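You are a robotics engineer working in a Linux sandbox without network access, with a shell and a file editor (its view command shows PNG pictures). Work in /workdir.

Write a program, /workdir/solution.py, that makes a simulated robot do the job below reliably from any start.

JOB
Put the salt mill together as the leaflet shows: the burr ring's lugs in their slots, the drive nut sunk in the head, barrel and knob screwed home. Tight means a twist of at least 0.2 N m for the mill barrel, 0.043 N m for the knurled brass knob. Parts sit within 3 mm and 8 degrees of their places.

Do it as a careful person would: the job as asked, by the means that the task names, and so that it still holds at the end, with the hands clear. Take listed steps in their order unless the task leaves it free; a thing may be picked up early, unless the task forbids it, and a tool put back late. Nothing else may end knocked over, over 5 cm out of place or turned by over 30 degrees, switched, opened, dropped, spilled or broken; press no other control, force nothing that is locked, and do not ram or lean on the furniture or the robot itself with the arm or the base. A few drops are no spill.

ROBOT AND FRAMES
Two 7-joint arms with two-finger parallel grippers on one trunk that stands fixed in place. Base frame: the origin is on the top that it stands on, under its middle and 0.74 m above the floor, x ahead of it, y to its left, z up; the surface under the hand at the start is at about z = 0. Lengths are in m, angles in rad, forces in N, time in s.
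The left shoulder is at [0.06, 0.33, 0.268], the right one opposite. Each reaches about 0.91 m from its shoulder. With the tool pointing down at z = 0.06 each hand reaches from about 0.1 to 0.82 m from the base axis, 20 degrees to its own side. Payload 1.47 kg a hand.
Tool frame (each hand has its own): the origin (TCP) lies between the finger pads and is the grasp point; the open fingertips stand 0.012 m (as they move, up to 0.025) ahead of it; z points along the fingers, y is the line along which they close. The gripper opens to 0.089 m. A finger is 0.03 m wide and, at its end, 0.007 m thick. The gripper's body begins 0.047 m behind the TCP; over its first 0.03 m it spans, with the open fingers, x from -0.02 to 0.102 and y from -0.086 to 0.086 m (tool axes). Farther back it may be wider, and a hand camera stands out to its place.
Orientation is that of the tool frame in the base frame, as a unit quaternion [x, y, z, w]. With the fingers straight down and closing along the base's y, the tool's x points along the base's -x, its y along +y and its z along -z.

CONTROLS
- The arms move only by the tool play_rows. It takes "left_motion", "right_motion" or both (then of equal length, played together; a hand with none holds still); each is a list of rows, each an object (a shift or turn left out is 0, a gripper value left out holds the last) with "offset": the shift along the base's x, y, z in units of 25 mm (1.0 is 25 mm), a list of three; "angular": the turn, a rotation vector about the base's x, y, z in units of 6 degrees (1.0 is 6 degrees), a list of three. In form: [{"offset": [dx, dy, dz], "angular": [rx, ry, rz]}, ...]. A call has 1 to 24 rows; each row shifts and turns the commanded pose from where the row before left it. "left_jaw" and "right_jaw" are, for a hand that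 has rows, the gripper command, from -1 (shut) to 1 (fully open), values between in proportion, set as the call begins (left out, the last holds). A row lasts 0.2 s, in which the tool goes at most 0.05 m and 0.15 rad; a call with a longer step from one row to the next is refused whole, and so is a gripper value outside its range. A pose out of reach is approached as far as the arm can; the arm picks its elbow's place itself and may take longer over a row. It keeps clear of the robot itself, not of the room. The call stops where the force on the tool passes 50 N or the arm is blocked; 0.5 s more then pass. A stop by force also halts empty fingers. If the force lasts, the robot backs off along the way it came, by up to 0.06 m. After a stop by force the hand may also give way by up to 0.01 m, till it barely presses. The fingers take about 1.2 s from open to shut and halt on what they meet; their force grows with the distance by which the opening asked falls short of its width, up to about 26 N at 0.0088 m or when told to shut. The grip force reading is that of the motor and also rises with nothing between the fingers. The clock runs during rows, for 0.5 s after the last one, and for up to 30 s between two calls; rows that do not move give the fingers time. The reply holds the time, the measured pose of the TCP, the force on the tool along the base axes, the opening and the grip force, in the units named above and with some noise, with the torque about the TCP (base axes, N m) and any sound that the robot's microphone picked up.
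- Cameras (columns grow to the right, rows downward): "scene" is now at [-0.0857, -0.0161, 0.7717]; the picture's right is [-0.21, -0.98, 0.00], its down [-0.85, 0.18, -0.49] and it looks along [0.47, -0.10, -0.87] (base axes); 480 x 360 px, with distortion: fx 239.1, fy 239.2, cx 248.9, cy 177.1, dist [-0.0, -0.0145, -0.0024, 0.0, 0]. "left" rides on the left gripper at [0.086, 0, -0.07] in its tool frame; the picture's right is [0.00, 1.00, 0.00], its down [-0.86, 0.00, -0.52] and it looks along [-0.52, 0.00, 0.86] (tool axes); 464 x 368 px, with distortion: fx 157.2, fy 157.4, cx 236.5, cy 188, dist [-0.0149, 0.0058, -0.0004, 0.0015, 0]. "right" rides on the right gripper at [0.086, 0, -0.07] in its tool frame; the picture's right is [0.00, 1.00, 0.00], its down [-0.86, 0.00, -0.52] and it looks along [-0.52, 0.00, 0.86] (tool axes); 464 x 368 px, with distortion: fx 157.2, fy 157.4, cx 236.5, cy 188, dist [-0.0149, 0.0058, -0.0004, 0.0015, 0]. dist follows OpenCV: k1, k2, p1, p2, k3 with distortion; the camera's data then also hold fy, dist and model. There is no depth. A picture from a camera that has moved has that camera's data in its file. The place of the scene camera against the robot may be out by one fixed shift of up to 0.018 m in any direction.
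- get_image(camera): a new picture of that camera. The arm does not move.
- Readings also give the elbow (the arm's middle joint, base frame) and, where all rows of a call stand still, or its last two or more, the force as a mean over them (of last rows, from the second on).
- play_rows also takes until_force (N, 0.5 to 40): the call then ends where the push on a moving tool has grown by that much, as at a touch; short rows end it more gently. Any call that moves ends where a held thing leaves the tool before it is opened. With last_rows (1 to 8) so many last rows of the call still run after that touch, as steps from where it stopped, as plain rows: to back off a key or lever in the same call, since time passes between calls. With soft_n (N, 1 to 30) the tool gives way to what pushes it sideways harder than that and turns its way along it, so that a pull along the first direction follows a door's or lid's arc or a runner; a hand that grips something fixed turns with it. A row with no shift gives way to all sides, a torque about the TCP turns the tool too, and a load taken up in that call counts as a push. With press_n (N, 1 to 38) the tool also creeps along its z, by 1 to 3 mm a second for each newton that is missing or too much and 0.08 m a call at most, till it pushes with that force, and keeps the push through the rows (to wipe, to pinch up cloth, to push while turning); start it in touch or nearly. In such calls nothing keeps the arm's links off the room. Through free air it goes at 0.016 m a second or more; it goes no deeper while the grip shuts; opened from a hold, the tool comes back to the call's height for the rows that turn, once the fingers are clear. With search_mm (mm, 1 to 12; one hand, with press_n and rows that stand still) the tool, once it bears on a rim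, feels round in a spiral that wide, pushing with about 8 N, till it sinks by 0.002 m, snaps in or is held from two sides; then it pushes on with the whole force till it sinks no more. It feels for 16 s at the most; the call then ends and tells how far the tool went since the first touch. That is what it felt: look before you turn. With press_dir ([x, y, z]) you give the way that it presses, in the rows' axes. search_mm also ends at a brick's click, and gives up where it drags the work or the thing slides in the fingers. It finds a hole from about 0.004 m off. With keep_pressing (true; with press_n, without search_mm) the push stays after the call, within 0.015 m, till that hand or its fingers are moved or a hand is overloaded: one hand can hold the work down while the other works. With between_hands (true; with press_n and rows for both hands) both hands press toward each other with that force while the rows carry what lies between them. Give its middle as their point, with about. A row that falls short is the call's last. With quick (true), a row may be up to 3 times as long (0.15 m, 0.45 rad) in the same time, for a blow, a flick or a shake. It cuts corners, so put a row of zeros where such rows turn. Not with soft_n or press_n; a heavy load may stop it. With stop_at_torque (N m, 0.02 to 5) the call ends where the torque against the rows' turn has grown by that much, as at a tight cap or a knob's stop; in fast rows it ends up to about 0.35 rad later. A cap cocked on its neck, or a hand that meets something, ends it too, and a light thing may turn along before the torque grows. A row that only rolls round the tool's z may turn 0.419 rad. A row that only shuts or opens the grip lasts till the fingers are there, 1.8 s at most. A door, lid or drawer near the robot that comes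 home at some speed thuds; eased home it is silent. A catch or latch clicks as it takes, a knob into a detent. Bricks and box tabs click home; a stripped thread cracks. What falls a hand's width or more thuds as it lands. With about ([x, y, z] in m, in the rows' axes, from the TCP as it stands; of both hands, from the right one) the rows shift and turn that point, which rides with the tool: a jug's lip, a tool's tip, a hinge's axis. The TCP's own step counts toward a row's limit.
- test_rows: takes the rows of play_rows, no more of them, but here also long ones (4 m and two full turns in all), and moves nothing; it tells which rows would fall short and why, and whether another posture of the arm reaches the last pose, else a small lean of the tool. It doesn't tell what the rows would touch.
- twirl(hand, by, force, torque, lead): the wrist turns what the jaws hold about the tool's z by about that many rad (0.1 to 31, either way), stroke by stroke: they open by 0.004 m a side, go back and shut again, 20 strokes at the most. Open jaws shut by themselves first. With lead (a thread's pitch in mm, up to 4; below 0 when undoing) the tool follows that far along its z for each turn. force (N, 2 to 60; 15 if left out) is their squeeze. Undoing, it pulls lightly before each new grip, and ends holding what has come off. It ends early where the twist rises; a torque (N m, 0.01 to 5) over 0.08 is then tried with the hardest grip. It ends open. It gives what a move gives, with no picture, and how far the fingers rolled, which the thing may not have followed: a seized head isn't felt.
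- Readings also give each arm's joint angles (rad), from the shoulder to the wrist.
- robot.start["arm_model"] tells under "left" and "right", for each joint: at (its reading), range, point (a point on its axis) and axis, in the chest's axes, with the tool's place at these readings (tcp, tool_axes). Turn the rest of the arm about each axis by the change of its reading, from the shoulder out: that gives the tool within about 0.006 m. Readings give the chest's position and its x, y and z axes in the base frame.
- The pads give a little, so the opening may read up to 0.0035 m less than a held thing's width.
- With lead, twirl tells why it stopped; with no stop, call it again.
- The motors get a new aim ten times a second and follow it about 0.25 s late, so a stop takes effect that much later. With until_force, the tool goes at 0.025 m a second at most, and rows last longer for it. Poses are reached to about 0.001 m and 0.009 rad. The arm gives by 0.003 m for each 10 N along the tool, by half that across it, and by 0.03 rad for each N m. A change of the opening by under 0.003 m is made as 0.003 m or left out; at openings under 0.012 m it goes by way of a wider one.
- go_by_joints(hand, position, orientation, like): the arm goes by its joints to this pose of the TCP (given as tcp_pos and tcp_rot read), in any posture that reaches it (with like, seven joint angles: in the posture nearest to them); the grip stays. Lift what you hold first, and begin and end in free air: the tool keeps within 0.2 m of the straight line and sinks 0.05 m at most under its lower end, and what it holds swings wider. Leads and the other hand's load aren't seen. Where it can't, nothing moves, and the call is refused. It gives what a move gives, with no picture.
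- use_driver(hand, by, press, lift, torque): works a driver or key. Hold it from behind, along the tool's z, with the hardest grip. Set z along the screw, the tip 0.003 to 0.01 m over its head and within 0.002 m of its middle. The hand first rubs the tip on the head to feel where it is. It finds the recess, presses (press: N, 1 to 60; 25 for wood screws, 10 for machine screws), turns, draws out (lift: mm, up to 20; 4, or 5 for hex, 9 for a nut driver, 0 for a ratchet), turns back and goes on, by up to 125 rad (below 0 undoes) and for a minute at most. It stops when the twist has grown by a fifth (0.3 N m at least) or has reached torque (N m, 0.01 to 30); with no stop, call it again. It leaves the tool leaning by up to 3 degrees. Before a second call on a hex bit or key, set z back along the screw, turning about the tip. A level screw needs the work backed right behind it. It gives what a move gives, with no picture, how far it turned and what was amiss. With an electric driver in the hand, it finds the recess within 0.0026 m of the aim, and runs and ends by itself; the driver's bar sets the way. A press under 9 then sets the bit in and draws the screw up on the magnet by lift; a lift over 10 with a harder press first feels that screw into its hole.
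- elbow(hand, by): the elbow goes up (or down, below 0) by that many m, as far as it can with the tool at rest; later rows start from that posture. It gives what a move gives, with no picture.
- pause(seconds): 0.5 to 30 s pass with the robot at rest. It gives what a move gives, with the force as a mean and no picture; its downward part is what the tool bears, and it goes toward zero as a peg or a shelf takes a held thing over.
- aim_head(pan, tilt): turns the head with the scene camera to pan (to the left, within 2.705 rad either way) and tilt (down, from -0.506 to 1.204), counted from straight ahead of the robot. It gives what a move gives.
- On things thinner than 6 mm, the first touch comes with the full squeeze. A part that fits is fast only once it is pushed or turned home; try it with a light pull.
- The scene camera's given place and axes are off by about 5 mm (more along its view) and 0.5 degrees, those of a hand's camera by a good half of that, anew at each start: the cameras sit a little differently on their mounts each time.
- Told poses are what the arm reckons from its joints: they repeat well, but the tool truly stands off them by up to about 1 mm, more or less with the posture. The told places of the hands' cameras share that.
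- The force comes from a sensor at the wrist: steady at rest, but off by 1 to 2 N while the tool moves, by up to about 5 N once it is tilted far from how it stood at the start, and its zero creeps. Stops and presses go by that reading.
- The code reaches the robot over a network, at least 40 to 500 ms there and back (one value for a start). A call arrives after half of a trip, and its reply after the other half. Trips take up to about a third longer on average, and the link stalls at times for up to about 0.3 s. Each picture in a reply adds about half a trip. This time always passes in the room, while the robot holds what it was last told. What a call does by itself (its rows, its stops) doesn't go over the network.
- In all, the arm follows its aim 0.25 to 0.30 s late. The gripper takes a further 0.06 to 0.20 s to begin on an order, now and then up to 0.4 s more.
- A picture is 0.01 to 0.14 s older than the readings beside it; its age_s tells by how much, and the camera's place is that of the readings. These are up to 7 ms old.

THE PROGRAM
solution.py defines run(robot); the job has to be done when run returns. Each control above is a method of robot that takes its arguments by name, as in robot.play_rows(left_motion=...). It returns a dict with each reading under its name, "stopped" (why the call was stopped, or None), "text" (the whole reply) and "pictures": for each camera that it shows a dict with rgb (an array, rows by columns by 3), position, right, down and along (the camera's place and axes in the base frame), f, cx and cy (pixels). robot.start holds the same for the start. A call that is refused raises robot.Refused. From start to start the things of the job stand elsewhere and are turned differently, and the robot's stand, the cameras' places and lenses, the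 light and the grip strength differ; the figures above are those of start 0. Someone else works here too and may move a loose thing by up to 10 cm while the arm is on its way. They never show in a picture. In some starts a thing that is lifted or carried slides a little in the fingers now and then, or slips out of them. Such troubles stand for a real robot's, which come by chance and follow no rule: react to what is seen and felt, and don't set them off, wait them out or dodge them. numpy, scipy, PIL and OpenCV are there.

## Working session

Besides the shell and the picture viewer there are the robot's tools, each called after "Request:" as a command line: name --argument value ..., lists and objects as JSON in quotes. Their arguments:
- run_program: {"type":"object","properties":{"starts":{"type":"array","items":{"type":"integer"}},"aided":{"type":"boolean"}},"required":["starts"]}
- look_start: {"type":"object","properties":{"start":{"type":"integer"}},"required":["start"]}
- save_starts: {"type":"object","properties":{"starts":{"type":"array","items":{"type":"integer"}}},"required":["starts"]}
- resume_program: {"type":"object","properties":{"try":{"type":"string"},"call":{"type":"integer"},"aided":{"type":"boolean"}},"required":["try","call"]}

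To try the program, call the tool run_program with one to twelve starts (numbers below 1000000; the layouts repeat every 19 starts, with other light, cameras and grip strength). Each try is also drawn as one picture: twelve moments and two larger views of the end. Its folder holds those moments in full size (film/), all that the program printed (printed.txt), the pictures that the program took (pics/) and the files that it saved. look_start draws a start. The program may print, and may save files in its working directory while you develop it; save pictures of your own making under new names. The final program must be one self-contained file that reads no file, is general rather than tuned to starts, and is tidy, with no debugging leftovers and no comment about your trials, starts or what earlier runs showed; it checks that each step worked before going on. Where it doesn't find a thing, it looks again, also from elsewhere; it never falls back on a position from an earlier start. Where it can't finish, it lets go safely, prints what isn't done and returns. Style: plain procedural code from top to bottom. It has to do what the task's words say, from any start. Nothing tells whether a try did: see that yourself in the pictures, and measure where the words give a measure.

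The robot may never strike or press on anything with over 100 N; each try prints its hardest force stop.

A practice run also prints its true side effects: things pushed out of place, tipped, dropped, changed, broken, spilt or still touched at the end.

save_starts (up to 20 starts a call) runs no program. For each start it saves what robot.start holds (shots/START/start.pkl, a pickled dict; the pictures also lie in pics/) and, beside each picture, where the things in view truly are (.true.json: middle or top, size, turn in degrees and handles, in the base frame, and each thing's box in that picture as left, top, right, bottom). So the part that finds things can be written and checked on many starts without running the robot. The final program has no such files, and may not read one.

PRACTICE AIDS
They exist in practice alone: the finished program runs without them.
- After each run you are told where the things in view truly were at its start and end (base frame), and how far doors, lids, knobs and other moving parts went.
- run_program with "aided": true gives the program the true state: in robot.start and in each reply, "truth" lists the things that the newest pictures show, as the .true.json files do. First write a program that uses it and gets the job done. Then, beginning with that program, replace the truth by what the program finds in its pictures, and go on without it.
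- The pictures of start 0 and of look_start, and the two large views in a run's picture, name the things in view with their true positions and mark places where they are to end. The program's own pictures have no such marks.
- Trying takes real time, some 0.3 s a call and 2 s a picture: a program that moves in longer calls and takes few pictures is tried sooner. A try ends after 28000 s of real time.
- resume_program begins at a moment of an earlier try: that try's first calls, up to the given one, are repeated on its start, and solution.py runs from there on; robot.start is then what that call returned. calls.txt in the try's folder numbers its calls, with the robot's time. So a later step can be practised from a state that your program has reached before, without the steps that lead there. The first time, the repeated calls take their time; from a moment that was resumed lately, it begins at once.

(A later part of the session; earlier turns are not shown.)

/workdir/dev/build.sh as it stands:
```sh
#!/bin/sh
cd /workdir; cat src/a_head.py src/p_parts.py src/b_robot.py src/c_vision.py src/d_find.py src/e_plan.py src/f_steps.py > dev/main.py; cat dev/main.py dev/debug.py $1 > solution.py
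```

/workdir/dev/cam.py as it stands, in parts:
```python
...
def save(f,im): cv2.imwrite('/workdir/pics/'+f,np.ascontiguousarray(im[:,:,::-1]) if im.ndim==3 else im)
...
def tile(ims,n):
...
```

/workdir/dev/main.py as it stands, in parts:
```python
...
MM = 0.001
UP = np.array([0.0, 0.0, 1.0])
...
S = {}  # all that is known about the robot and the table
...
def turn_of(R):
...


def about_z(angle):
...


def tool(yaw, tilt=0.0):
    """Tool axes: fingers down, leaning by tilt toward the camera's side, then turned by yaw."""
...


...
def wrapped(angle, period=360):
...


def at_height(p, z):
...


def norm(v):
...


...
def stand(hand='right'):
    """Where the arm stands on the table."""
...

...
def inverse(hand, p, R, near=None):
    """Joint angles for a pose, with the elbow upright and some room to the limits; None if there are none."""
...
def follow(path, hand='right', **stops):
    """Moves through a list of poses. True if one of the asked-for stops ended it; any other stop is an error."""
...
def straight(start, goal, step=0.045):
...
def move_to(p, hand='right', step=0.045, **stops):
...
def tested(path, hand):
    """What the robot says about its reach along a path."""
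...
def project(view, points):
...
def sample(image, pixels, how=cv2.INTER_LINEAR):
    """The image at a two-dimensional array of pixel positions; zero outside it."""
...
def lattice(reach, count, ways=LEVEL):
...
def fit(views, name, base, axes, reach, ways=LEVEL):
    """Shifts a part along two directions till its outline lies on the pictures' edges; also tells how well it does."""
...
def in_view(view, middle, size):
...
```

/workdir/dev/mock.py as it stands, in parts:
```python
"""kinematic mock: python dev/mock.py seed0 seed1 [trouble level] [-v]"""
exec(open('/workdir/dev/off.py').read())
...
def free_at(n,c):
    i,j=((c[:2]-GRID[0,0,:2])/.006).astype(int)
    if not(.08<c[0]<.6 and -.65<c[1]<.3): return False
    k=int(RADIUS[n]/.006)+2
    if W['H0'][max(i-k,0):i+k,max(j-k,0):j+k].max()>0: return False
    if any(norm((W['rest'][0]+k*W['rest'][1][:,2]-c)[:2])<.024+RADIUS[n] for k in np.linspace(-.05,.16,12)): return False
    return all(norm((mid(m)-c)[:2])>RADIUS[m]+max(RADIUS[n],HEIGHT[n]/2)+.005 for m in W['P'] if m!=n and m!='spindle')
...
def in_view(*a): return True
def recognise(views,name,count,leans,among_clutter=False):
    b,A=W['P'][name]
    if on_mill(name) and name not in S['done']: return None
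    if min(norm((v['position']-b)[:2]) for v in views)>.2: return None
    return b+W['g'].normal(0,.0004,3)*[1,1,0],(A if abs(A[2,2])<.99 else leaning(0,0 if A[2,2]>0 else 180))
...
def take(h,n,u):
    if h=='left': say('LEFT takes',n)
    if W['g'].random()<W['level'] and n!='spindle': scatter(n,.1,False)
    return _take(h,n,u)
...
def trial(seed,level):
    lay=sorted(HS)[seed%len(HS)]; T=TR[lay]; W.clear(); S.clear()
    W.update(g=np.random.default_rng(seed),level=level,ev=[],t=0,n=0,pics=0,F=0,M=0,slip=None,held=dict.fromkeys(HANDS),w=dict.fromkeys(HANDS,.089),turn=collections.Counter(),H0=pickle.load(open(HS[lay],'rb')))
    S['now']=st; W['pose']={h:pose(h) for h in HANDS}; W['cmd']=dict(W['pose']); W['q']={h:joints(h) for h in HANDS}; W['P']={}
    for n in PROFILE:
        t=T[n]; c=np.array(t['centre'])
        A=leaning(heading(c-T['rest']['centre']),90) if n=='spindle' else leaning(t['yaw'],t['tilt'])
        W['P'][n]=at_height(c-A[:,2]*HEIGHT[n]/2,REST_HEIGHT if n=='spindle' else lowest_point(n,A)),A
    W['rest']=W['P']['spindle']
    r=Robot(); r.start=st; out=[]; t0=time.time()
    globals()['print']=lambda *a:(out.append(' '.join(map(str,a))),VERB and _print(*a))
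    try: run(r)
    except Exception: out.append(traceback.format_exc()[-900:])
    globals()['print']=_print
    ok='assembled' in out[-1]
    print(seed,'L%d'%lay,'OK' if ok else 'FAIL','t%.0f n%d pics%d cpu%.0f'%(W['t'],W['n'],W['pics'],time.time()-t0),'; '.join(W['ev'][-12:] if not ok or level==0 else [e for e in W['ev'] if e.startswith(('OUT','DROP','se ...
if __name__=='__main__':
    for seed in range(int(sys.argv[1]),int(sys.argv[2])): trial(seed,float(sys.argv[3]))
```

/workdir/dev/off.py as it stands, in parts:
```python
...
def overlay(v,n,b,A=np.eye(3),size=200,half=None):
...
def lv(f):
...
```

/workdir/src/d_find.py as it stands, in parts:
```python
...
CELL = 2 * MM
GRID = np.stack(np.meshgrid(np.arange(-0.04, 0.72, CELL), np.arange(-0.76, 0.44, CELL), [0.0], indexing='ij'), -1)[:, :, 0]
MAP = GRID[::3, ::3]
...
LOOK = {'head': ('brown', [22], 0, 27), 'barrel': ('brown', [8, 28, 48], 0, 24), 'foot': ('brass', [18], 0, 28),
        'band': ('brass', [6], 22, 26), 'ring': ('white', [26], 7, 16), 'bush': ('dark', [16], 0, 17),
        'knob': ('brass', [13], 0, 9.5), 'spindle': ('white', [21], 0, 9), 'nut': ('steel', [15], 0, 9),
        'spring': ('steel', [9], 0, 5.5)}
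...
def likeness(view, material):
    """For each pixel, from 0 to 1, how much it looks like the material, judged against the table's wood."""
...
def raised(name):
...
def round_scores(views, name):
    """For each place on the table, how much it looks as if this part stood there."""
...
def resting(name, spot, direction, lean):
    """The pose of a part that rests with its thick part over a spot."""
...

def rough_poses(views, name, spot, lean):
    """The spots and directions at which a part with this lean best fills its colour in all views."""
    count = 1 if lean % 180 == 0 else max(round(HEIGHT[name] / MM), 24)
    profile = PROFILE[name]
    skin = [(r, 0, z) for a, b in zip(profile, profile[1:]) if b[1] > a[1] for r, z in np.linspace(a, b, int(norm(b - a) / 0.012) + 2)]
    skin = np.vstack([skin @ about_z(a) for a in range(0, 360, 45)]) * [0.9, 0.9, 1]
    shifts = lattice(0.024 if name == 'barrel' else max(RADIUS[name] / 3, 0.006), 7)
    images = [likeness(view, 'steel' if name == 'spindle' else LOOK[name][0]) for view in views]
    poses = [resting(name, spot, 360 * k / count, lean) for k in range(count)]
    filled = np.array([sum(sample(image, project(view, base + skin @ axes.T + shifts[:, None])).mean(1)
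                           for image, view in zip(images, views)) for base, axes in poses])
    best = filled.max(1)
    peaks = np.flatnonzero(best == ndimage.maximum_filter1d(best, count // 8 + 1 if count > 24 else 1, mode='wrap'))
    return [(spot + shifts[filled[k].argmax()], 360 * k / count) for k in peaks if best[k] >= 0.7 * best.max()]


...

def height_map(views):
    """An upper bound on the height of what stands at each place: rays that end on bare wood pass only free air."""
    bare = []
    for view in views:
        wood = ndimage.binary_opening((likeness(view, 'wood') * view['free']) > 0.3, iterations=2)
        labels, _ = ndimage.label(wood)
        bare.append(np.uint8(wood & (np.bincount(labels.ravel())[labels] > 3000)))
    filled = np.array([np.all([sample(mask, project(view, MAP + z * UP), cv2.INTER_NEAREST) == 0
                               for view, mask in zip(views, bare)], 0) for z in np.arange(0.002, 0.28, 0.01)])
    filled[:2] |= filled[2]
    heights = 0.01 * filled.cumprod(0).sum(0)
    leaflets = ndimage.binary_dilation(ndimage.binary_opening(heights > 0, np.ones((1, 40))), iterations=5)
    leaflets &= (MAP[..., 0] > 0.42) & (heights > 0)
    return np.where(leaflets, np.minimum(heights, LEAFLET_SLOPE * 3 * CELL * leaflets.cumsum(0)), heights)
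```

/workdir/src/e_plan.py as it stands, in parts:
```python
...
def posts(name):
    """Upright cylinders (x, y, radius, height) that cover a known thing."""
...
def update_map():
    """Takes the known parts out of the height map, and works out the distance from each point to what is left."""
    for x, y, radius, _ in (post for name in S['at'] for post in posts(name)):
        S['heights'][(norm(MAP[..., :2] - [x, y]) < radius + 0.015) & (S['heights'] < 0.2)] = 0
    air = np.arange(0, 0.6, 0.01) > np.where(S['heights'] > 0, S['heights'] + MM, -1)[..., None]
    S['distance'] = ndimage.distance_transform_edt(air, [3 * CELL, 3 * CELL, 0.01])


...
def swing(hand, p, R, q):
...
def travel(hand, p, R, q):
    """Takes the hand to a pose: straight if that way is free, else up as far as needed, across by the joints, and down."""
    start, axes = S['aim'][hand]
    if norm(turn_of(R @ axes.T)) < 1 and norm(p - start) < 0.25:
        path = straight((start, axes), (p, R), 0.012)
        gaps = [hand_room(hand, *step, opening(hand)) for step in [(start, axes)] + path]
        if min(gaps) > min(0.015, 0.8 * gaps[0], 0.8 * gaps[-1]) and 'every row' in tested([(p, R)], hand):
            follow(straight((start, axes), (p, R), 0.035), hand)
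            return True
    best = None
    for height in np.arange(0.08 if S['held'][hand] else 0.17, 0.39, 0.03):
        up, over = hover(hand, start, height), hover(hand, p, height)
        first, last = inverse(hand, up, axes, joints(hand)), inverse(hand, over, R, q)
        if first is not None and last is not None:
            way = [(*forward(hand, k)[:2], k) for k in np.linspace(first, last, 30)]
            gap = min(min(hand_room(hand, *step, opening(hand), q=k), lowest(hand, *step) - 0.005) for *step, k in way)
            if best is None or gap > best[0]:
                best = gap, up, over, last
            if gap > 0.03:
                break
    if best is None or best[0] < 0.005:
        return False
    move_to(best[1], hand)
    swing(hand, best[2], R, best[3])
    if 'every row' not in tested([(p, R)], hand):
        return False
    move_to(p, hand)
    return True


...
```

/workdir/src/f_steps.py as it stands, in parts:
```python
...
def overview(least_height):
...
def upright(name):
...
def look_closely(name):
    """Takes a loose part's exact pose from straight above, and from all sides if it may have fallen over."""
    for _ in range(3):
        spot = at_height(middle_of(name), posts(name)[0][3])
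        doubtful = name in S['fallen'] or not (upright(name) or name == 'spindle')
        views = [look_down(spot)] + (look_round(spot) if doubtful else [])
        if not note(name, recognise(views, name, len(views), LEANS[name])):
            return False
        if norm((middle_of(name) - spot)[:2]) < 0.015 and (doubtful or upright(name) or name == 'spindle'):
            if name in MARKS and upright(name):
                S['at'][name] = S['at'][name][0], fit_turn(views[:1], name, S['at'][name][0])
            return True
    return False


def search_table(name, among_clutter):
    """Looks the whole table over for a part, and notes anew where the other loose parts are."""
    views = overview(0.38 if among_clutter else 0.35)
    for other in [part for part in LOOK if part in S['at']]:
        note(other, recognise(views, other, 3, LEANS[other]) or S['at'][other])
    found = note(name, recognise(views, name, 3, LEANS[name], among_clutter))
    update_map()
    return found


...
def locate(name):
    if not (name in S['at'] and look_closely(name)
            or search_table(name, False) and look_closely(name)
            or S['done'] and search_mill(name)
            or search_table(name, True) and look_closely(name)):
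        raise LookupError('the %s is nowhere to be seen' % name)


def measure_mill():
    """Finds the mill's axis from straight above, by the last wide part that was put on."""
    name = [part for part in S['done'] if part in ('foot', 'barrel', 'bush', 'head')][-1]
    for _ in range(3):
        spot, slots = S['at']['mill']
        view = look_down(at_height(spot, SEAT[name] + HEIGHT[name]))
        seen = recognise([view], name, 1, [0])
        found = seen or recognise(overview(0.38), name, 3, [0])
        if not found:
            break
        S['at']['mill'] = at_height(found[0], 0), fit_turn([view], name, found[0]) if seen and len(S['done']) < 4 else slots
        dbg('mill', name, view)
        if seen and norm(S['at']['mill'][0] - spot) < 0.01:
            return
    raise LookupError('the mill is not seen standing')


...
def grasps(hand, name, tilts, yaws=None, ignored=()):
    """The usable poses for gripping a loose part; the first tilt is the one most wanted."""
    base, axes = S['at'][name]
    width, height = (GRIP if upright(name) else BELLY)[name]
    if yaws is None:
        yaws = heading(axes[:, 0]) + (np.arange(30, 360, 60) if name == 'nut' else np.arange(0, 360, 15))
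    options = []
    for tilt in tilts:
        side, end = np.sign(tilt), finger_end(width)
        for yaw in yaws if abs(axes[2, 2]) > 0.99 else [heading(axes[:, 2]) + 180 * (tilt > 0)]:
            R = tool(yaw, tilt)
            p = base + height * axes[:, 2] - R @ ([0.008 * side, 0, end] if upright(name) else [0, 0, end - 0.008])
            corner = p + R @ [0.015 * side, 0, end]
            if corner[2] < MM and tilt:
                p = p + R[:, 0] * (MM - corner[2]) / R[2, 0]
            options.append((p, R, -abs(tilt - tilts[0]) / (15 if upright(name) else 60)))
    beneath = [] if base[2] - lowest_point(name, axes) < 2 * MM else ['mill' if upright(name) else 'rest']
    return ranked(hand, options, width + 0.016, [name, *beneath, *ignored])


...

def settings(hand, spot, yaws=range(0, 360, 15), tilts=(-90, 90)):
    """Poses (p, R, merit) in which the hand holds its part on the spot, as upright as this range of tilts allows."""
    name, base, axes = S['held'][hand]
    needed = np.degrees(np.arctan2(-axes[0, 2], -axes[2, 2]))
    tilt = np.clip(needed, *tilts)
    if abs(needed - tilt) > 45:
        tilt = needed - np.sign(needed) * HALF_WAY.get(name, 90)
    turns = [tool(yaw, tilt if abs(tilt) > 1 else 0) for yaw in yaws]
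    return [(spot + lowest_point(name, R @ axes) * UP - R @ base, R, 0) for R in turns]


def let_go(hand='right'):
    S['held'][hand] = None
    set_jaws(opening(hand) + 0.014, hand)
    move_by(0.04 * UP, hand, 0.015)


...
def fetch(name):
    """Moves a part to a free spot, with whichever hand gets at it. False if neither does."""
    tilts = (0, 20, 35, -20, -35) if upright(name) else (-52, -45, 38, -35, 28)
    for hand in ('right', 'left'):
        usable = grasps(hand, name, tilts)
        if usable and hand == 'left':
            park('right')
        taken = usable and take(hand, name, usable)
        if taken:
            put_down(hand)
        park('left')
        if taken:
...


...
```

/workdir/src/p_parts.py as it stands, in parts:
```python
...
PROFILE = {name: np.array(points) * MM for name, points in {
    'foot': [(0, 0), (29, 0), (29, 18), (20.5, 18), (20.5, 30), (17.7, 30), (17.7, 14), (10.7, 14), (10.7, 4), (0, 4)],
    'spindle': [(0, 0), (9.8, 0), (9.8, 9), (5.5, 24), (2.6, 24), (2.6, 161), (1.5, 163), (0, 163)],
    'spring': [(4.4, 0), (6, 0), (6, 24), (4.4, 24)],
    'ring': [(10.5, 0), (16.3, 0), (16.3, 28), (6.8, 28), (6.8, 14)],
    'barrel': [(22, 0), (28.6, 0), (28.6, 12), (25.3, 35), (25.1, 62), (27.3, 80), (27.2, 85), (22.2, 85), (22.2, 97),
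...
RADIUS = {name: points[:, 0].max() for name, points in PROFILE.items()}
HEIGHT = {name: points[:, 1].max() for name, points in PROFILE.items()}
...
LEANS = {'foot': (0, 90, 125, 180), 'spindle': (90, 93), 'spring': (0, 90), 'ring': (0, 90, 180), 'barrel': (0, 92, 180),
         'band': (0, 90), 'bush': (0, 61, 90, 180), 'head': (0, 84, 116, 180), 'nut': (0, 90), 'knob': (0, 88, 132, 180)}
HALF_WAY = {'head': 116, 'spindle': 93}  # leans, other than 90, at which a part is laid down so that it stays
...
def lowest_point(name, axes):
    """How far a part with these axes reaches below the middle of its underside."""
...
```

```bash
cd /workdir; python - <<'E'
s=open('src/d_find.py').read()
def sub(a,b,new):
    global s
    i=s.index(a); j=s.index(b,i+1); s=s[:i]+new+s[j:]
sub("def rough_poses","def height_map",'''def filled(views, name, poses, shifts):
    """For each pose and shift, the share of a part's shape that the views show in its colour."""
    profile = PROFILE[name]
    skin = [(r, 0, z) for a, b in zip(profile, profile[1:]) if b[1] > a[1]
            for r, z in np.linspace(a, b, int(norm(b - a) / 0.008) + 2)]
    skin = np.vstack([skin @ about_z(a) for a in range(0, 360, 45)]) * [0.9, 0.9, 1]
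    images = [likeness(view, 'steel' if name == 'spindle' else LOOK[name][0]) for view in views]
    return np.array([np.mean([sample(image, project(view, base + skin @ axes.T + shifts[:, None]))
                              for image, view in zip(images, views)], (0, 2)) for base, axes in poses])


def rough_poses(views, name, spot, lean):
    """The spots and directions at which a part with this lean best fills its colour."""
    count = 1 if lean % 180 == 0 else max(round(HEIGHT[name] / MM), 24)
    shifts = lattice(0.024 if name == 'barrel' else max(RADIUS[name] / 3, 0.006), 7)
    shares = filled(views, name, [resting(name, spot, 360 * k / count, lean) for k in range(count)], shifts)
    best = shares.max(1)
    peaks = np.flatnonzero(best == ndimage.maximum_filter1d(best, count // 8 + 1 if count > 24 else 1, mode='wrap'))
    return [(spot + shifts[shares[k].argmax()], 360 * k / count) for k in peaks if best[k] >= 0.7 * best.max()]


def best_pose(views, name, spot, leans):
    """Of all the ways in which a part can rest near a spot, the one that the views bear out best."""
    def tried(spot, direction, lean, reach):
        base, axes = resting(name, spot, direction, lean)
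        found, support = fit(views, name, base, axes, reach)
        if name == 'spring':  # its coils give no clean outline
            support *= 0.5 + filled(views, name, [(found, axes)], np.zeros((1, 3))).item()
        elif lean and name not in S['fallen']:
            support *= 0.85
        return support, direction, lean, tuple(spot + found - base)

    results = sorted(tried(*rough, lean, max(RADIUS[name] / 4, 0.003))
                     for lean in leans for rough in rough_poses(views, name, spot, lean))
    for step in np.array([1, 0.5, 0.25]) * min(0.3 / HEIGHT[name], 8):
        results += [tried(np.array(spot), direction + change, lean, 0.002)
                    for _, direction, lean, spot in results[-4:] if lean % 180 for change in (-step, step)]
        results.sort()
    dbg('poses', name, results)
    support, direction, lean, spot = results[-1]
    return support, resting(name, np.array(spot), direction, lean)


def covered(names, margin):
    """The places on the table that lie under these known things."""
    places = np.zeros(GRID.shape[:2], np.uint8)
    for x, y, radius, _ in (post for name in names for post in posts(name)):
        row, column = np.round(([x, y] - GRID[0, 0, :2]) / CELL)
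        cv2.circle(places, (int(column), int(row)), round((radius + margin) / CELL), 1, -1)
    return places > 0


def recognise(views, name, count, leans, where='on the free table'):
    """The pose in which the nearest few of these views show a part, away from the other known things, or None."""
    scores, own = round_scores(views, name), 'mill' if name in S['done'] else name
    if where == 'at its place':
        scores = (scores + 0.25) * covered([own], 0.025)
    elif where == 'on the free table':
        scores *= np.kron(ndimage.maximum_filter(S['heights'], 3) == 0, np.ones((3, 3)))[:len(GRID)]
    scores[covered(set(S['at']) - {own, 'rest'}, 3 * MM)] = 0
    best, found = 0.14, None
    for _ in range(4):
        spot, score = GRID.reshape(-1, 3)[scores.argmax()], scores.max()
        if score < 0.15 or best > 0.35 or found and where == 'at its place':
            break
        scores[norm(GRID - spot) < max(0.02, 1.5 * RADIUS[name])] = 0
        near = sorted((view for view in views if in_view(view, at_height(spot, raised(name) + 0.02), 0.015)),
                      key=lambda view: norm(view['position'] - spot))
        if near:
            support, placed = best_pose(near[:count], name, spot, leans)
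            dbg('cand', name, spot, score, support, placed)
            if support * score ** 0.6 > best:
                best, found = support * score ** 0.6, placed
    return found


''')
open('src/d_find.py','w').write(s)
s=open('src/e_plan.py').read()
s=s.replace("""    for x, y, radius, _ in (post for name in S['at'] for post in posts(name)):
        S['heights'][(norm(MAP[..., :2] - [x, y]) < radius + 0.015) & (S['heights'] < 0.2)] = 0
""","""    S['heights'][covered(S['at'], 0.015)[::3, ::3] & (S['heights'] < 0.2)] = 0
""")
open('src/e_plan.py','w').write(s)
s=open('src/f_steps.py').read()
s=s.replace("recognise(views, name, len(views), LEANS[name]))","recognise(views, name, len(views), LEANS[name], 'at its place'))")
s=s.replace("recognise([view], name, 1, [0])","recognise([view], name, 1, [0], 'at its place')")
s=s.replace("('foot', 'barrel', 'bush', 'head')][-1]","('foot', 'barrel', 'band', 'head')][-1]")
s=s.replace("def search_table(name, among_clutter):","def search_table(name, where):").replace("overview(0.38 if among_clutter else 0.35)","overview(0.38 if where == 'anywhere' else 0.35)").replace("LEANS[name], among_clutter))","LEANS[name], where))")
s=s.replace("search_table(name, False)","search_table(name, 'on the free table')").replace("search_table(name, True)","search_table(name, 'anywhere')")
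open('src/f_steps.py','w').write(s)
E
cat > dev/t8.py <<'E'
exec(open('/workdir/dev/off.py').read())
ims=[]
def dbg(k,*a):
    if k=='poses':
        out=[]
        for s,d,l,p in a[1][::-1]:
            if not any(l==m and abs(wrapped(d-e,180))<25 for _,e,m in out): out.append((s,d,l))
        print('  ',' | '.join('%d/%.0f %.2f'%(l,d,s) for s,d,l in out[:4]),end=' ')
    if k=='cand': print('sc %.2f'%a[2],end=' ')
for d in sorted(glob.glob('/workdir/runs/018_*')):
    V=[lv(f) for f in sorted(glob.glob(d+'/*_2_look_[cr]*.pkl'))]; K=[f[-9:-4] for f in sorted(glob.glob(d+'/*_2_look_[cr]*.pkl'))]
    for i,k in enumerate(K):
        if k=='osely':
            W=V[i:i+5] if K[i+1:i+2]==['round'] else V[i:i+1]; t=W[0]['T']['spring']
            if norm(W[0]['position'][:2]-t['centre'][:2])>.03: continue
            S['at']={'spring':(at_height(t['centre'],0),np.eye(3))}; S['fallen']=set(); S['done']=[]
            for X in [W]+([W[:1]] if len(W)>1 else []):
                print(d[-2:],len(X),t['tilt'],(t['yaw']+90)%180,end='')
                r=recognise(X,'spring',5,(0,90),'at its place'); print(r and 'err %.1f'%(norm((r[0]+r[1][:,2]*.012-t['centre'])[:2])*1000))
                if len(X)>1: ims+=[overlay(v,'spring',*r,130,24) for v in X]
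save('v.png',tile(ims[:15],5))
E
python dev/t8.py; python dev/t3.py | cut -c1-110; grep -v " OK t[0-9]* n[0-9]* pics[0-9]* cpu[0-9]* $" /tmp/m1.txt | cut -c1-420
```

```text
t0 1 0 162.0   0/0 0.99 | 90/22 0.20 | 90/165 0.18 | 90/105 0.16 sc 0.63 err 1.0
20 1 0 80.0   0/0 0.89 | 90/197 0.17 | 90/42 0.17 | 90/285 0.15 sc 0.65 err 1.3
20 5 90 126.0   90/304 0.20 | 90/150 0.13 | 0/0 0.11 | 90/90 0.11 sc 0.85 err 0.3
20 1 90 126.0   0/0 0.21 | 90/127 0.19 | 90/75 0.11 | 90/165 0.07 sc 0.82 err 6.4
20 5 180 120.0   0/0 0.57 | 90/32 0.22 | 90/300 0.19 | 90/187 0.17 sc 0.83 err 0.7
20 1 180 120.0   0/0 0.73 | 90/88 0.17 | 90/45 0.17 | 90/315 0.15 sc 0.52 err 1.0
21 5 90 108.0   90/113 0.29 | 0/0 0.27 | 90/75 0.16 | 90/165 0.14 sc 0.90 err 5.9
21 1 90 108.0   90/113 0.29 | 0/0 0.27 | 90/75 0.16 | 90/165 0.14 sc 0.87 err 5.9
21 5 90 108.0   90/107 0.26 | 0/0 0.15 | 90/135 0.15 | 90/75 0.13 sc 0.88 err 1.1
21 1 90 108.0   0/0 0.26 | 90/289 0.23 | 90/262 0.15 | 90/30 0.14 sc 0.88 err 5.6
21 5 90 108.0   90/106 0.26 | 0/0 0.16 | 90/135 0.15 | 90/75 0.13 sc 0.85 err 1.2
21 1 90 108.0   0/0 0.26 | 90/113 0.23 | 90/30 0.13 | 90/255 0.12 sc 0.81 err 5.1
22 1 0 117.0   0/0 0.95 | 90/84 0.20 | 90/173 0.19 | 90/225 0.18 sc 0.74 err 0.7
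26 1 0 134.0   0/0 0.96 | 90/84 0.19 | 90/210 0.18 | 90/345 0.17 sc 0.62 err 0.8
30 1 0 12.0   0/0 1.04 | 90/10 0.22 | 90/92 0.22 | 90/60 0.21 sc 0.75 err 0.4
23 barrel 92
13 L0 FAIL t871 n425 pics90 cpu21 FELL bush 180 [406.54 -52.93]; trouble the held thing left the tool; search_table bush True; fetch bush True; fetch bush False; trouble the hands cannot get at the bush; fetch bush False; trouble the hands cannot get at the bush; fetch bush False; trouble the hands cannot get at the bush; fetch bush False; trouble the hands cannot get at the bush bush: the hands cannot get at the bus
14 L2 FAIL t1825 n891 pics215 cpu38 trouble the held thing left the tool; search_table nut True; fetch nut False; trouble the hands cannot get at the nut; fetch nut False; trouble the hands cannot get at the nut; fetch nut False; trouble the hands cannot get at the nut; fetch nut False; trouble the hands cannot get at the nut; fetch nut False; trouble the hands cannot get at the nut nut: the hands cannot get at the n
16 L5 FAIL t897 n436 pics100 cpu25 trouble the spring is no longer where it was; FELL bush 180 [ 282.63 -160.41]; trouble the held thing left the tool; search_table bush True; trouble the grip on the bush failed; trouble the grip on the bush failed; MOVED bush [ 356.88 -108.81]; trouble the bush is no longer where it was; MOVED bush [ 385.6 -137.7]; trouble the bush is no longer where it was; MOVED bush [ 362.07 -121
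17 L6 FAIL t643 n328 pics89 cpu23 fetch barrel True; make_room spindle ; fetch spindle False; trouble the hands cannot get at the spindle; fetch spindle False; trouble the hands cannot get at the spindle; fetch spindle False; trouble the hands cannot get at the spindle; fetch spindle False; trouble the hands cannot get at the spindle; fetch spindle False; trouble the hands cannot get at the spindle spindle: the hands
18 L7 FAIL t612 n308 pics73 cpu13 fetch foot True; FELL ring 180 [ 298.29 -205.89]; trouble the held thing left the tool; search_table ring True; trouble the grip on the ring failed; trouble the grip on the ring failed; trouble the grip on the ring failed; trouble the grip on the ring failed; MOVED ring [ 319.24 -206.55]; trouble the ring is no longer where it was ring: the ring is no longer where it was Not done: ri
21 L11 FAIL t472 n238 pics62 cpu29 FELL ring 180 [ 331.46 -173.38]; trouble the held thing left the tool; search_table ring True; trouble the grip on the ring failed; MOVED ring [ 337.96 -243.85]; trouble the ring is no longer where it was; trouble there is no free spot for the ring; is no free spot for the ring

During handling of the above exception, another exception occurred:

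Traceback (most recent call last):
  File "f_steps", line 554, in run
  File "f_steps", line 523, in free_hands
  File "f_steps", line 238, in put_down
RuntimeError: there is no free spot for the ring
 there is no free spot for the ring Not done: ring, barrel, screwing of the barrel, band, bush, head, nut, knob, screwing of the knob
22 L12 FAIL t1163 n573 pics142 cpu30 fetch bush False; fetch nut False; trouble the hands cannot get at the bush; fetch bush False; MOVED nut [ 301.52 -216.34]; trouble the nut is no longer where it was; fetch bush False; fetch nut False; trouble the hands cannot get at the bush; fetch bush False; fetch nut False; trouble the hands cannot get at the bush bush: the hands cannot get at the bush Not done: bush, head, nu
23 L13 FAIL t475 n236 pics59 cpu16 fetch foot True; fetch spring True; FELL ring 180 [355.53  20.59]; trouble the held thing left the tool; search_table ring True; MOVED ring [343.65  51.17]; trouble the ring is no longer where it was; trouble there is no free spot for the ring; is no free spot for the ring

During handling of the above exception, another exception occurred:

Traceback (most recent call last):
  File "f_steps", line 554, in run
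  File "f_steps", line 523, in free_hands
  File "f_steps", line 238, in put_down
RuntimeError: there is no free spot for the ring
 there is no free spot for the ring Not done: ring, barrel, screwing of the barrel, band, bush, head, nut, knob, screwing of the knob
25 L15 FAIL t373 n182 pics49 cpu12 fetch foot True; MOVED ring [ 344.21 -316.12]; trouble the ring is no longer where it was; FELL ring 180 [ 335.24 -269.12]; trouble the held thing left the tool; search_table ring True; trouble there is no free spot for the ring; is no free spot for the ring

During handling of the above exception, another exception occurred:

Traceback (most recent call last):
  File "f_steps", line 554, in run
  File "f_steps", line 523, in free_hands
  File "f_steps", line 238, in put_down
RuntimeError: there is no free spot for the ring
 there is no free spot for the ring Not done: ring, barrel, screwing of the barrel, band, bush, head, nut, knob, screwing of the knob
26 L0 FAIL t803 n381 pics85 cpu22 fetch foot True; FELL ring 90 [463.61  54.58]; trouble the held thing left the tool; search_table ring True; LEFT takes ring; fetch ring True; fetch barrel True; FELL bush 180 [279.29 -27.77]; trouble the held thing left the tool; search_table bush True; trouble there is no free spot for the bush; is no free spot for the bush

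During handling of the above exception, another exception occurred:

Traceback (most recent call last):
  File "f_steps", line 554, in run
  File "f_steps", line 523, in free_hands
  File "f_steps", line 238, in put_down
RuntimeError: there is no free spot for the bush
 there is no free spot for the bush Not done: bush, head, nut, knob, screwing of the knob
27 L2 OK t1215 n525 pics90 cpu19 set spring at lean 7; set band at lean 10
28 L4 FAIL t1107 n542 pics133 cpu24 search_table head True; fetch head False; trouble the hands cannot get at the head; fetch head False; trouble the hands cannot get at the head; fetch head False; trouble the hands cannot get at the head; fetch head False; trouble the hands cannot get at the head; MOVED head [431.27 142.2 ]; fetch head False; trouble the hands cannot get at the head head: the hands cannot get at the
30 L6 OK t1015 n446 pics69 cpu18 trouble the hands cannot get at the knob
33 L9 FAIL t517 n253 pics64 cpu10 trouble the held thing left the tool; search_table spring True; fetch spring False; trouble the hands cannot get at the spring; fetch spring False; trouble the hands cannot get at the spring; fetch spring False; trouble the hands cannot get at the spring; fetch spring False; trouble the hands cannot get at the spring; fetch spring False; trouble the hands cannot get at the spring spr
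34 L11 FAIL t561 n267 pics60 cpu14 MOVED band [372.38 167.36]; trouble the band is no longer where it was; FELL bush 180 [389.73 -89.45]; trouble the held thing left the tool; search_table bush True; trouble there is no free spot for the bush; is no free spot for the bush

During handling of the above exception, another exception occurred:

Traceback (most recent call last):
  File "f_steps", line 554, in run
  File "f_steps", line 523, in free_hands
  File "f_steps", line 238, in put_down
RuntimeError: there is no free spot for the bush
 there is no free spot for the bush Not done: bush, head, nut, knob, screwing of the knob
35 L12 FAIL t430 n219 pics60 cpu14 trouble the held thing left the tool; search_table spindle True; fetch spindle False; trouble the hands cannot get at the spindle; fetch spindle False; trouble the hands cannot get at the spindle; fetch spindle False; trouble the hands cannot get at the spindle; fetch spindle False; trouble the hands cannot get at the spindle; fetch spindle False; trouble the hands cannot get at the
37 L14 FAIL t448 n226 pics60 cpu17 trouble the held thing left the tool; search_table spindle True; fetch spindle False; trouble the hands cannot get at the spindle; fetch spindle False; trouble the hands cannot get at the spindle; fetch spindle False; trouble the hands cannot get at the spindle; fetch spindle False; trouble the hands cannot get at the spindle; fetch spindle False; trouble the hands cannot get at the
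38 L15 FAIL t687 n349 pics84 cpu21 MOVED foot [253.08 -84.34]; trouble the foot is no longer where it was; fetch foot True; FELL ring 180 [ 301.44 -327.5 ]; trouble the held thing left the tool; search_table ring True; trouble the grip on the ring failed; trouble the grip on the ring failed; MOVED ring [ 347.11 -344.44]; trouble the ring is no longer where it was; trouble the grip on the ring failed; trouble the grip
39 L0 FAIL t858 n422 pics93 cpu24 fetch band False; fetch knob True; make_room band ; fetch band False; trouble the hands cannot get at the band; fetch band False; trouble the hands cannot get at the band; fetch band False; trouble the hands cannot get at the band; MOVED band [251.34 -73.72]; fetch band False; trouble the hands cannot get at the band band: the hands cannot get at the band Not done: band, bush, head, 
40 L2 OK t1344 n591 pics109 cpu24 set spring at lean 7; set knob at lean 40
41 L4 OK t1164 n505 pics86 cpu22 set foot at lean 15
42 L5 FAIL t425 n216 pics60 cpu12 trouble the held thing left the tool; search_table spindle True; fetch spindle False; trouble the hands cannot get at the spindle; fetch spindle False; trouble the hands cannot get at the spindle; fetch spindle False; trouble the hands cannot get at the spindle; fetch spindle False; trouble the hands cannot get at the spindle; fetch spindle False; trouble the hands cannot get at the 
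43 L6 FAIL t1114 n535 pics129 cpu25 FELL nut 0 [ 351.58 -269.9 ]; trouble the held thing left the tool; search_table nut True; FELL nut 90 [ 327.66 -261.03]; trouble the held thing left the tool; search_table nut True; MOVED nut [ 286.62 -270.92]; LEFT takes nut; MOVED nut [ 276.49 -292.52]; trouble the nut is no longer where it was; fetch nut False; trouble the hands cannot get at the nut nut: the hands cannot get a
44 L7 FAIL t578 n282 pics77 cpu13 FELL spring 90 [ 203.69 -614.51]; trouble the held thing left the tool; search_table spring True; fetch spring False; trouble the hands cannot get at the spring; fetch spring False; trouble the hands cannot get at the spring; fetch spring False; trouble the hands cannot get at the spring; MOVED spring [ 161.8  -623.01]; fetch spring False; trouble the hands cannot get at the spring s
45 L8 FAIL t980 n466 pics108 cpu23 search_table bush True; fetch bush False; trouble the hands cannot get at the bush; MOVED bush [  98.18 -221.8 ]; fetch bush False; trouble the hands cannot get at the bush; fetch bush False; trouble the hands cannot get at the bush; fetch bush False; trouble the hands cannot get at the bush; fetch bush False; trouble the hands cannot get at the bush bush: the hands cannot get at th
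49 L13 FAIL t366 n175 pics43 cpu16 FELL foot 180 [ 318.3  -307.26]; trouble the held thing left the tool; search_table foot True; LEFT takes foot; MOVED foot [ 329.32 -245.69]; trouble the foot is no longer where it was; trouble there is no free spot for the foot; is no free spot for the foot

During handling of the above exception, another exception occurred:

Traceback (most recent call last):
  File "f_steps", line 554, in run
  File "f_steps", line 523, in free_hands
  File "f_steps", line 238, in put_down
RuntimeError: there is no free spot for the foot
 there is no free spot for the foot Not done: foot, spindle, spring, ring, barrel, screwing of the barrel, band, bush, head, nut, knob, screwing of the knob
50 L14 FAIL t801 n385 pics85 cpu16 trouble the held thing left the tool; search_table bush True; fetch bush False; trouble the hands cannot get at the bush; fetch bush False; trouble the hands cannot get at the bush; fetch bush False; trouble the hands cannot get at the bush; fetch bush False; trouble the hands cannot get at the bush; fetch bush False; trouble the hands cannot get at the bush bush: the hands cannot g
51 L15 FAIL t810 n396 pics90 cpu23 trouble the knob is no longer where it was; fetch barrel False; fetch knob True; make_room barrel ; fetch barrel False; trouble the hands cannot get at the barrel; fetch barrel False; trouble the hands cannot get at the barrel; fetch barrel False; trouble the hands cannot get at the barrel; fetch barrel False; trouble the hands cannot get at the barrel barrel: the hands cannot get a
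53 L2 FAIL t1849 n910 pics213 cpu40 MOVED knob [ 218.56 -200.12]; fetch knob False; trouble the hands cannot get at the knob; MOVED knob [ 246.92 -274.91]; fetch knob False; trouble the hands cannot get at the knob; fetch knob False; trouble the hands cannot get at the knob; fetch knob False; trouble the hands cannot get at the knob; fetch knob False; trouble the hands cannot get at the knob knob: the hands cannot ge
54 L4 OK t1878 n865 pics178 cpu31 set nut at lean 10; set nut at lean 7; set knob at lean 13
55 L5 FAIL t735 n372 pics92 cpu19 trouble the nut is no longer where it was; MOVED spring [ 248.62 -104.35]; trouble the spring is no longer where it was; fetch spring False; fetch nut True; make_room spring ; fetch spring False; trouble the hands cannot get at the spring; fetch spring False; trouble the hands cannot get at the spring; fetch spring False; trouble the hands cannot get at the spring spring: the hands c
56 L6 FAIL t915 n450 pics93 cpu18 trouble the held thing left the tool; search_table knob True; fetch knob False; trouble the hands cannot get at the knob; fetch knob False; trouble the hands cannot get at the knob; fetch knob False; trouble the hands cannot get at the knob; fetch knob False; trouble the hands cannot get at the knob; fetch knob False; trouble the hands cannot get at the knob knob: the hands cannot ge
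57 L7 FAIL t1040 n500 pics112 cpu20 MOVED nut [ 418.68 -198.17]; trouble the nut is no longer where it was; FELL nut 0 [ 368.42 -210.23]; trouble the held thing left the tool; search_table nut True; FELL nut 0 [ 342.83 -148.74]; trouble the held thing left the tool; search_table nut True; MOVED nut [ 397.25 -145.22]; trouble the nut is no longer where it was; fetch nut False; trouble the hands cannot get at the nut n
60 L11 FAIL t706 n336 pics72 cpu18 MOVED bush [ 397.37 -173.76]; trouble the bush is no longer where it was; FELL knob 180 [274.64 -78.93]; trouble the held thing left the tool; search_table knob True; trouble there is no free spot for the knob; is no free spot for the knob

During handling of the above exception, another exception occurred:

Traceback (most recent call last):
  File "f_steps", line 554, in run
  File "f_steps", line 523, in free_hands
  File "f_steps", line 238, in put_down
RuntimeError: there is no free spot for the knob
 there is no free spot for the knob Not done: knob, screwing of the knob
61 L12 FAIL t436 n226 pics60 cpu14 trouble the held thing left the tool; search_table spindle True; fetch spindle False; trouble the hands cannot get at the spindle; fetch spindle False; trouble the hands cannot get at the spindle; fetch spindle False; trouble the hands cannot get at the spindle; fetch spindle False; trouble the hands cannot get at the spindle; fetch spindle False; trouble the hands cannot get at the
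62 L13 FAIL t509 n262 pics70 cpu16 fetch head True; make_room spindle ; fetch spindle False; trouble the hands cannot get at the spindle; fetch spindle False; trouble the hands cannot get at the spindle; fetch spindle False; trouble the hands cannot get at the spindle; fetch spindle False; trouble the hands cannot get at the spindle; fetch spindle False; trouble the hands cannot get at the spindle spindle: the hands 
63 L14 OK t1614 n739 pics151 cpu24 set head at lean 41
64 L15 FAIL t1044 n502 pics109 cpu24 FELL band 90 [ 290.78 -238.1 ]; trouble the held thing left the tool; search_table band True; set band at lean 7; fetch band True; MOVED band [ 276.29 -263.07]; trouble the band is no longer where it was; FELL knob 180 [ 331.68 -110.82]; trouble the held thing left the tool; search_table knob True; trouble there is no free spot for the knob; is no free spot for the knob

During handling of the above exception, another exception occurred:

Traceback (most recent call last):
  File "f_steps", line 554, in run
  File "f_steps", line 523, in free_hands
  File "f_steps", line 238, in put_down
RuntimeError: there is no free spot for the knob
 there is no free spot for the knob Not done: knob, screwing of the knobTraceback (most recent call last):
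  File "/workdir/dev/t3.py", line 13, in <module>
    s,(b,A)=best_pose(V,n,at_height(t['centre'],0)+[.003,-.002,0],LEANS[n]); print('err %.1f'%(norm(b+A[:,2]*HEIGHT[n]/2-t['centre'])*1000),'%.1fs'%(time.time()-t0))
            ~~~~~~~~~^^^^^^^^^^^^^^^^^^^^^^^^^^^^^^^^^^^^^^^^^^^^^^^^^^^^^^
  File "d_find", line 101, in best_pose
  File "d_find", line 101, in <genexpr>
  File "d_find", line 97, in tried
KeyError: 'fallen'
```

```bash
cd /workdir; python - <<'E'
s=open('src/e_plan.py').read()
s=s.replace('''    """Takes the hand to a pose: straight if that way is free, else up as far as needed, across by the joints, and down."""''','''    """Takes the hand to a pose: straight if that way is free, else across by the joints, no higher than needed."""''')
s=s.replace("""    if norm(turn_of(R @ axes.T)) < 1 and norm(p - start) < 0.25:""","""    if norm(turn_of(R @ axes.T)) < 1 and norm(p - start) < 0.25:""")
s=s.replace("""        first, last = inverse(hand, up, axes""","""        if S['held'][hand] and over[2] > up[2] + 0.03:
            over = at_height(p + (up - p) * min(1, 0.15 / (norm((up - p)[:2]) + MM)), up[2])
        first, last = inverse(hand, up, axes""")
s=s.replace("""    move_to(best[1], hand)
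    swing(hand, best[2], R, best[3])
    if 'every row' not in tested([(p, R)], hand):
        return False
    move_to(p, hand)
    return True""","""    _, up, over, last = best
    move_to(up, hand)
    swing(hand, over, R, last)
    corner = at_height(over, max(over[2], p[2])), R
    if 'every row' not in tested([corner, (p, R)], hand):
        return False
    follow(straight((over, R), corner) + straight(corner, (p, R), 0.035), hand)
    return True""")
open('src/e_plan.py','w').write(s)
s=open('src/f_steps.py').read()
def sub(a,b,new):
    global s
    i=s.index(a); j=s.index(b,i+1); s=s[:i]+new+s[j:]
sub("def settings","def let_go",'''def settings(hand, spot, yaws=range(0, 360, 15), tilts=(-90, 90)):
    """Poses (p, R, merit) in which the hand holds its part on the spot: upright if this range of tilts
    nearly allows it, else lying with its top toward the right arm."""
    name, base, axes = S['held'][hand]
    tilt = np.degrees(np.arctan2(-axes[0, 2], -axes[2, 2]))
    if abs(tilt - np.clip(tilt, *tilts)) > (45 if name in ('head', 'foot', 'knob') else 18):
        tilt -= np.sign(tilt) * HALF_WAY.get(name, 90)
    turns = [tool(yaw, np.clip(tilt, *tilts) if abs(tilt) > 1 else 0) for yaw in yaws]
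    return [(spot + lowest_point(name, R @ axes) * UP - R @ base, R, 5 * (R @ axes)[:2, 2] @ (stand() - spot)[:2])
            for R in turns]


''')
s=s.replace("(-52, -45, 38, -35, 28)","(-52, -45, 38, -35, 28, -2, 2)")
s=s.replace("options.append((p, R, -abs(tilt - tilts[0]) / (15 if upright(name) else 60)))","options.append((p, R, -0.6 * tilts.index(tilt)))").replace("the first tilt is the one most wanted","the tilts come in the order in which they are wanted")
s=s.replace("(0, 20, 35, -20, -35) if upright","(0, 20, -20, 35, -35) if upright")
open('src/f_steps.py','w').write(s)
s=open('dev/mock.py').read()
s=s.replace("def recognise(views,name,count,leans,among_clutter=False):\n    b,A=W['P'][name]\n","def recognise(views,name,count,leans,where=''):\n    b,A=W['P'][name]\n    if where=='at its place' and norm((S['at']['mill' if name in S['done'] else name][0]-b)[:2])>.04: return None\n")
i=s.index("    print(seed,'L%d'"); j=s.index("if __name__")
s=s[:i]+'''    ev=list(dict.fromkeys(W['ev'][::-1]))[::-1]
    print(seed,'L%d'%lay,'OK' if ok else 'FAIL','t%.0f'%W['t'],'; '.join([e for e in ev if e.startswith(('FELL','MOVED'))][-2:]+[e[-150:] for e in ev[-2:]] if not ok else ev if level==0 else [e for e in ev if e.startswith(('OUT','DROP','trouble')) and 'left the tool' not in e and 'no longer' not in e]).replace('\\n',' '),out[-1][-300:] if 'Error' in out[-1] else '',flush=True)
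    if not ok:
        H=S['heights']*100; im=cv2.applyColorMap(np.uint8(np.clip(H*9,0,255)),cv2.COLORMAP_JET); im[H==0]=255
        im=cv2.resize(im,None,fx=1.5,fy=1.5,interpolation=cv2.INTER_NEAREST); cur=(list(PROFILE)+['mill'])[len(S['done'])]
        for n in S['at']:
            for x,y,r,h in posts(n): cv2.circle(im,(int((y+.76)/.004),int((x+.04)/.004)),int(r/.004),(0,0,255) if n==cur else (0,160,0) if n=='mill' else (0,0,0),-1 if n in(cur,'mill') else 1)
        if cur in S['at']: b,A=S['at'][cur]; cv2.line(im,*[(int((p[1]+.76)/.004),int((p[0]+.04)/.004)) for p in(b,b+A[:,2]*(HEIGHT[cur]+.06))],(255,0,255),1) if cur!='mill' else 0
        im=im[::-1,::-1].copy(); cv2.putText(im,'%d %s'%(seed,cur),(150,185),0,.5,(0,0,0)); cv2.imwrite('/tmp/fail_%03d.png'%seed,im)
'''+s[j:]
s=s.replace("if W['g'].random()<W['level'] and n!='spindle': scatter","if u and W['g'].random()<W['level']/2 and n!='spindle': scatter")
s=s.replace("    k=int(RADIUS[n]/.006)+2","    k=int(max(RADIUS[n],HEIGHT[n]/2)/.006)+2").replace("<.024+RADIUS[n] for","<.024+max(RADIUS[n],HEIGHT[n]/2) for")
open('dev/mock.py','w').write(s)
E
cat > dev/m.sh <<'E'
#!/bin/sh
cd /workdir; rm -f /tmp/fail_*; export OMP_NUM_THREADS=1; m=$(( ($1+$2)/2 )); python dev/mock.py $1 $m $3 > /tmp/a.txt & python dev/mock.py $m $2 $3 > /tmp/b.txt; wait; cat /tmp/a.txt /tmp/b.txt | grep -v "OK t[0-9]* *$" | cut -c1-${4:-230}; cat /tmp/a.txt /tmp/b.txt | grep -c " OK "
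python -c "
import sys,glob,cv2; sys.path.insert(0,'dev')
from cam import save,tile
f=sorted(glob.glob('/tmp/fail_*'))[:16]
if f: save('v.png',tile([cv2.imread(x)[...,::-1] for x in f],4))"
E
sh dev/m.sh 13 53 0.1
```

```text
15 L4 FAIL t2401 MOVED band [284.95  59.58]; FELL band 90 [333.68  46.01]; fetch band True; trouble the band cannot be gripped 
18 L7 FAIL t1350 FELL ring 180 [ 298.38 -206.  ]; FELL ring 0 [ 315.84 -187.16]; DROPPED nut 0.139; trouble the grip on the head failed 
21 L11 FAIL t767 FELL head 116 [ 400.98 -270.8 ]; fetch head False; trouble the hands cannot get at the head 
31 L7 OK t2585 trouble the barrel cannot be gripped 
33 L9 FAIL t525 FELL spring 90 [ 148.38 -110.38]; fetch spring False; trouble the hands cannot get at the spring 
39 L0 FAIL t693 FELL barrel 0 [ 209.38 -335.72]; FELL barrel 92 [ 249.43 -385.18]; fetch barrel False; trouble the hands cannot get at the barrel 
42 L5 OK t2248 trouble the head cannot be gripped 
35
```

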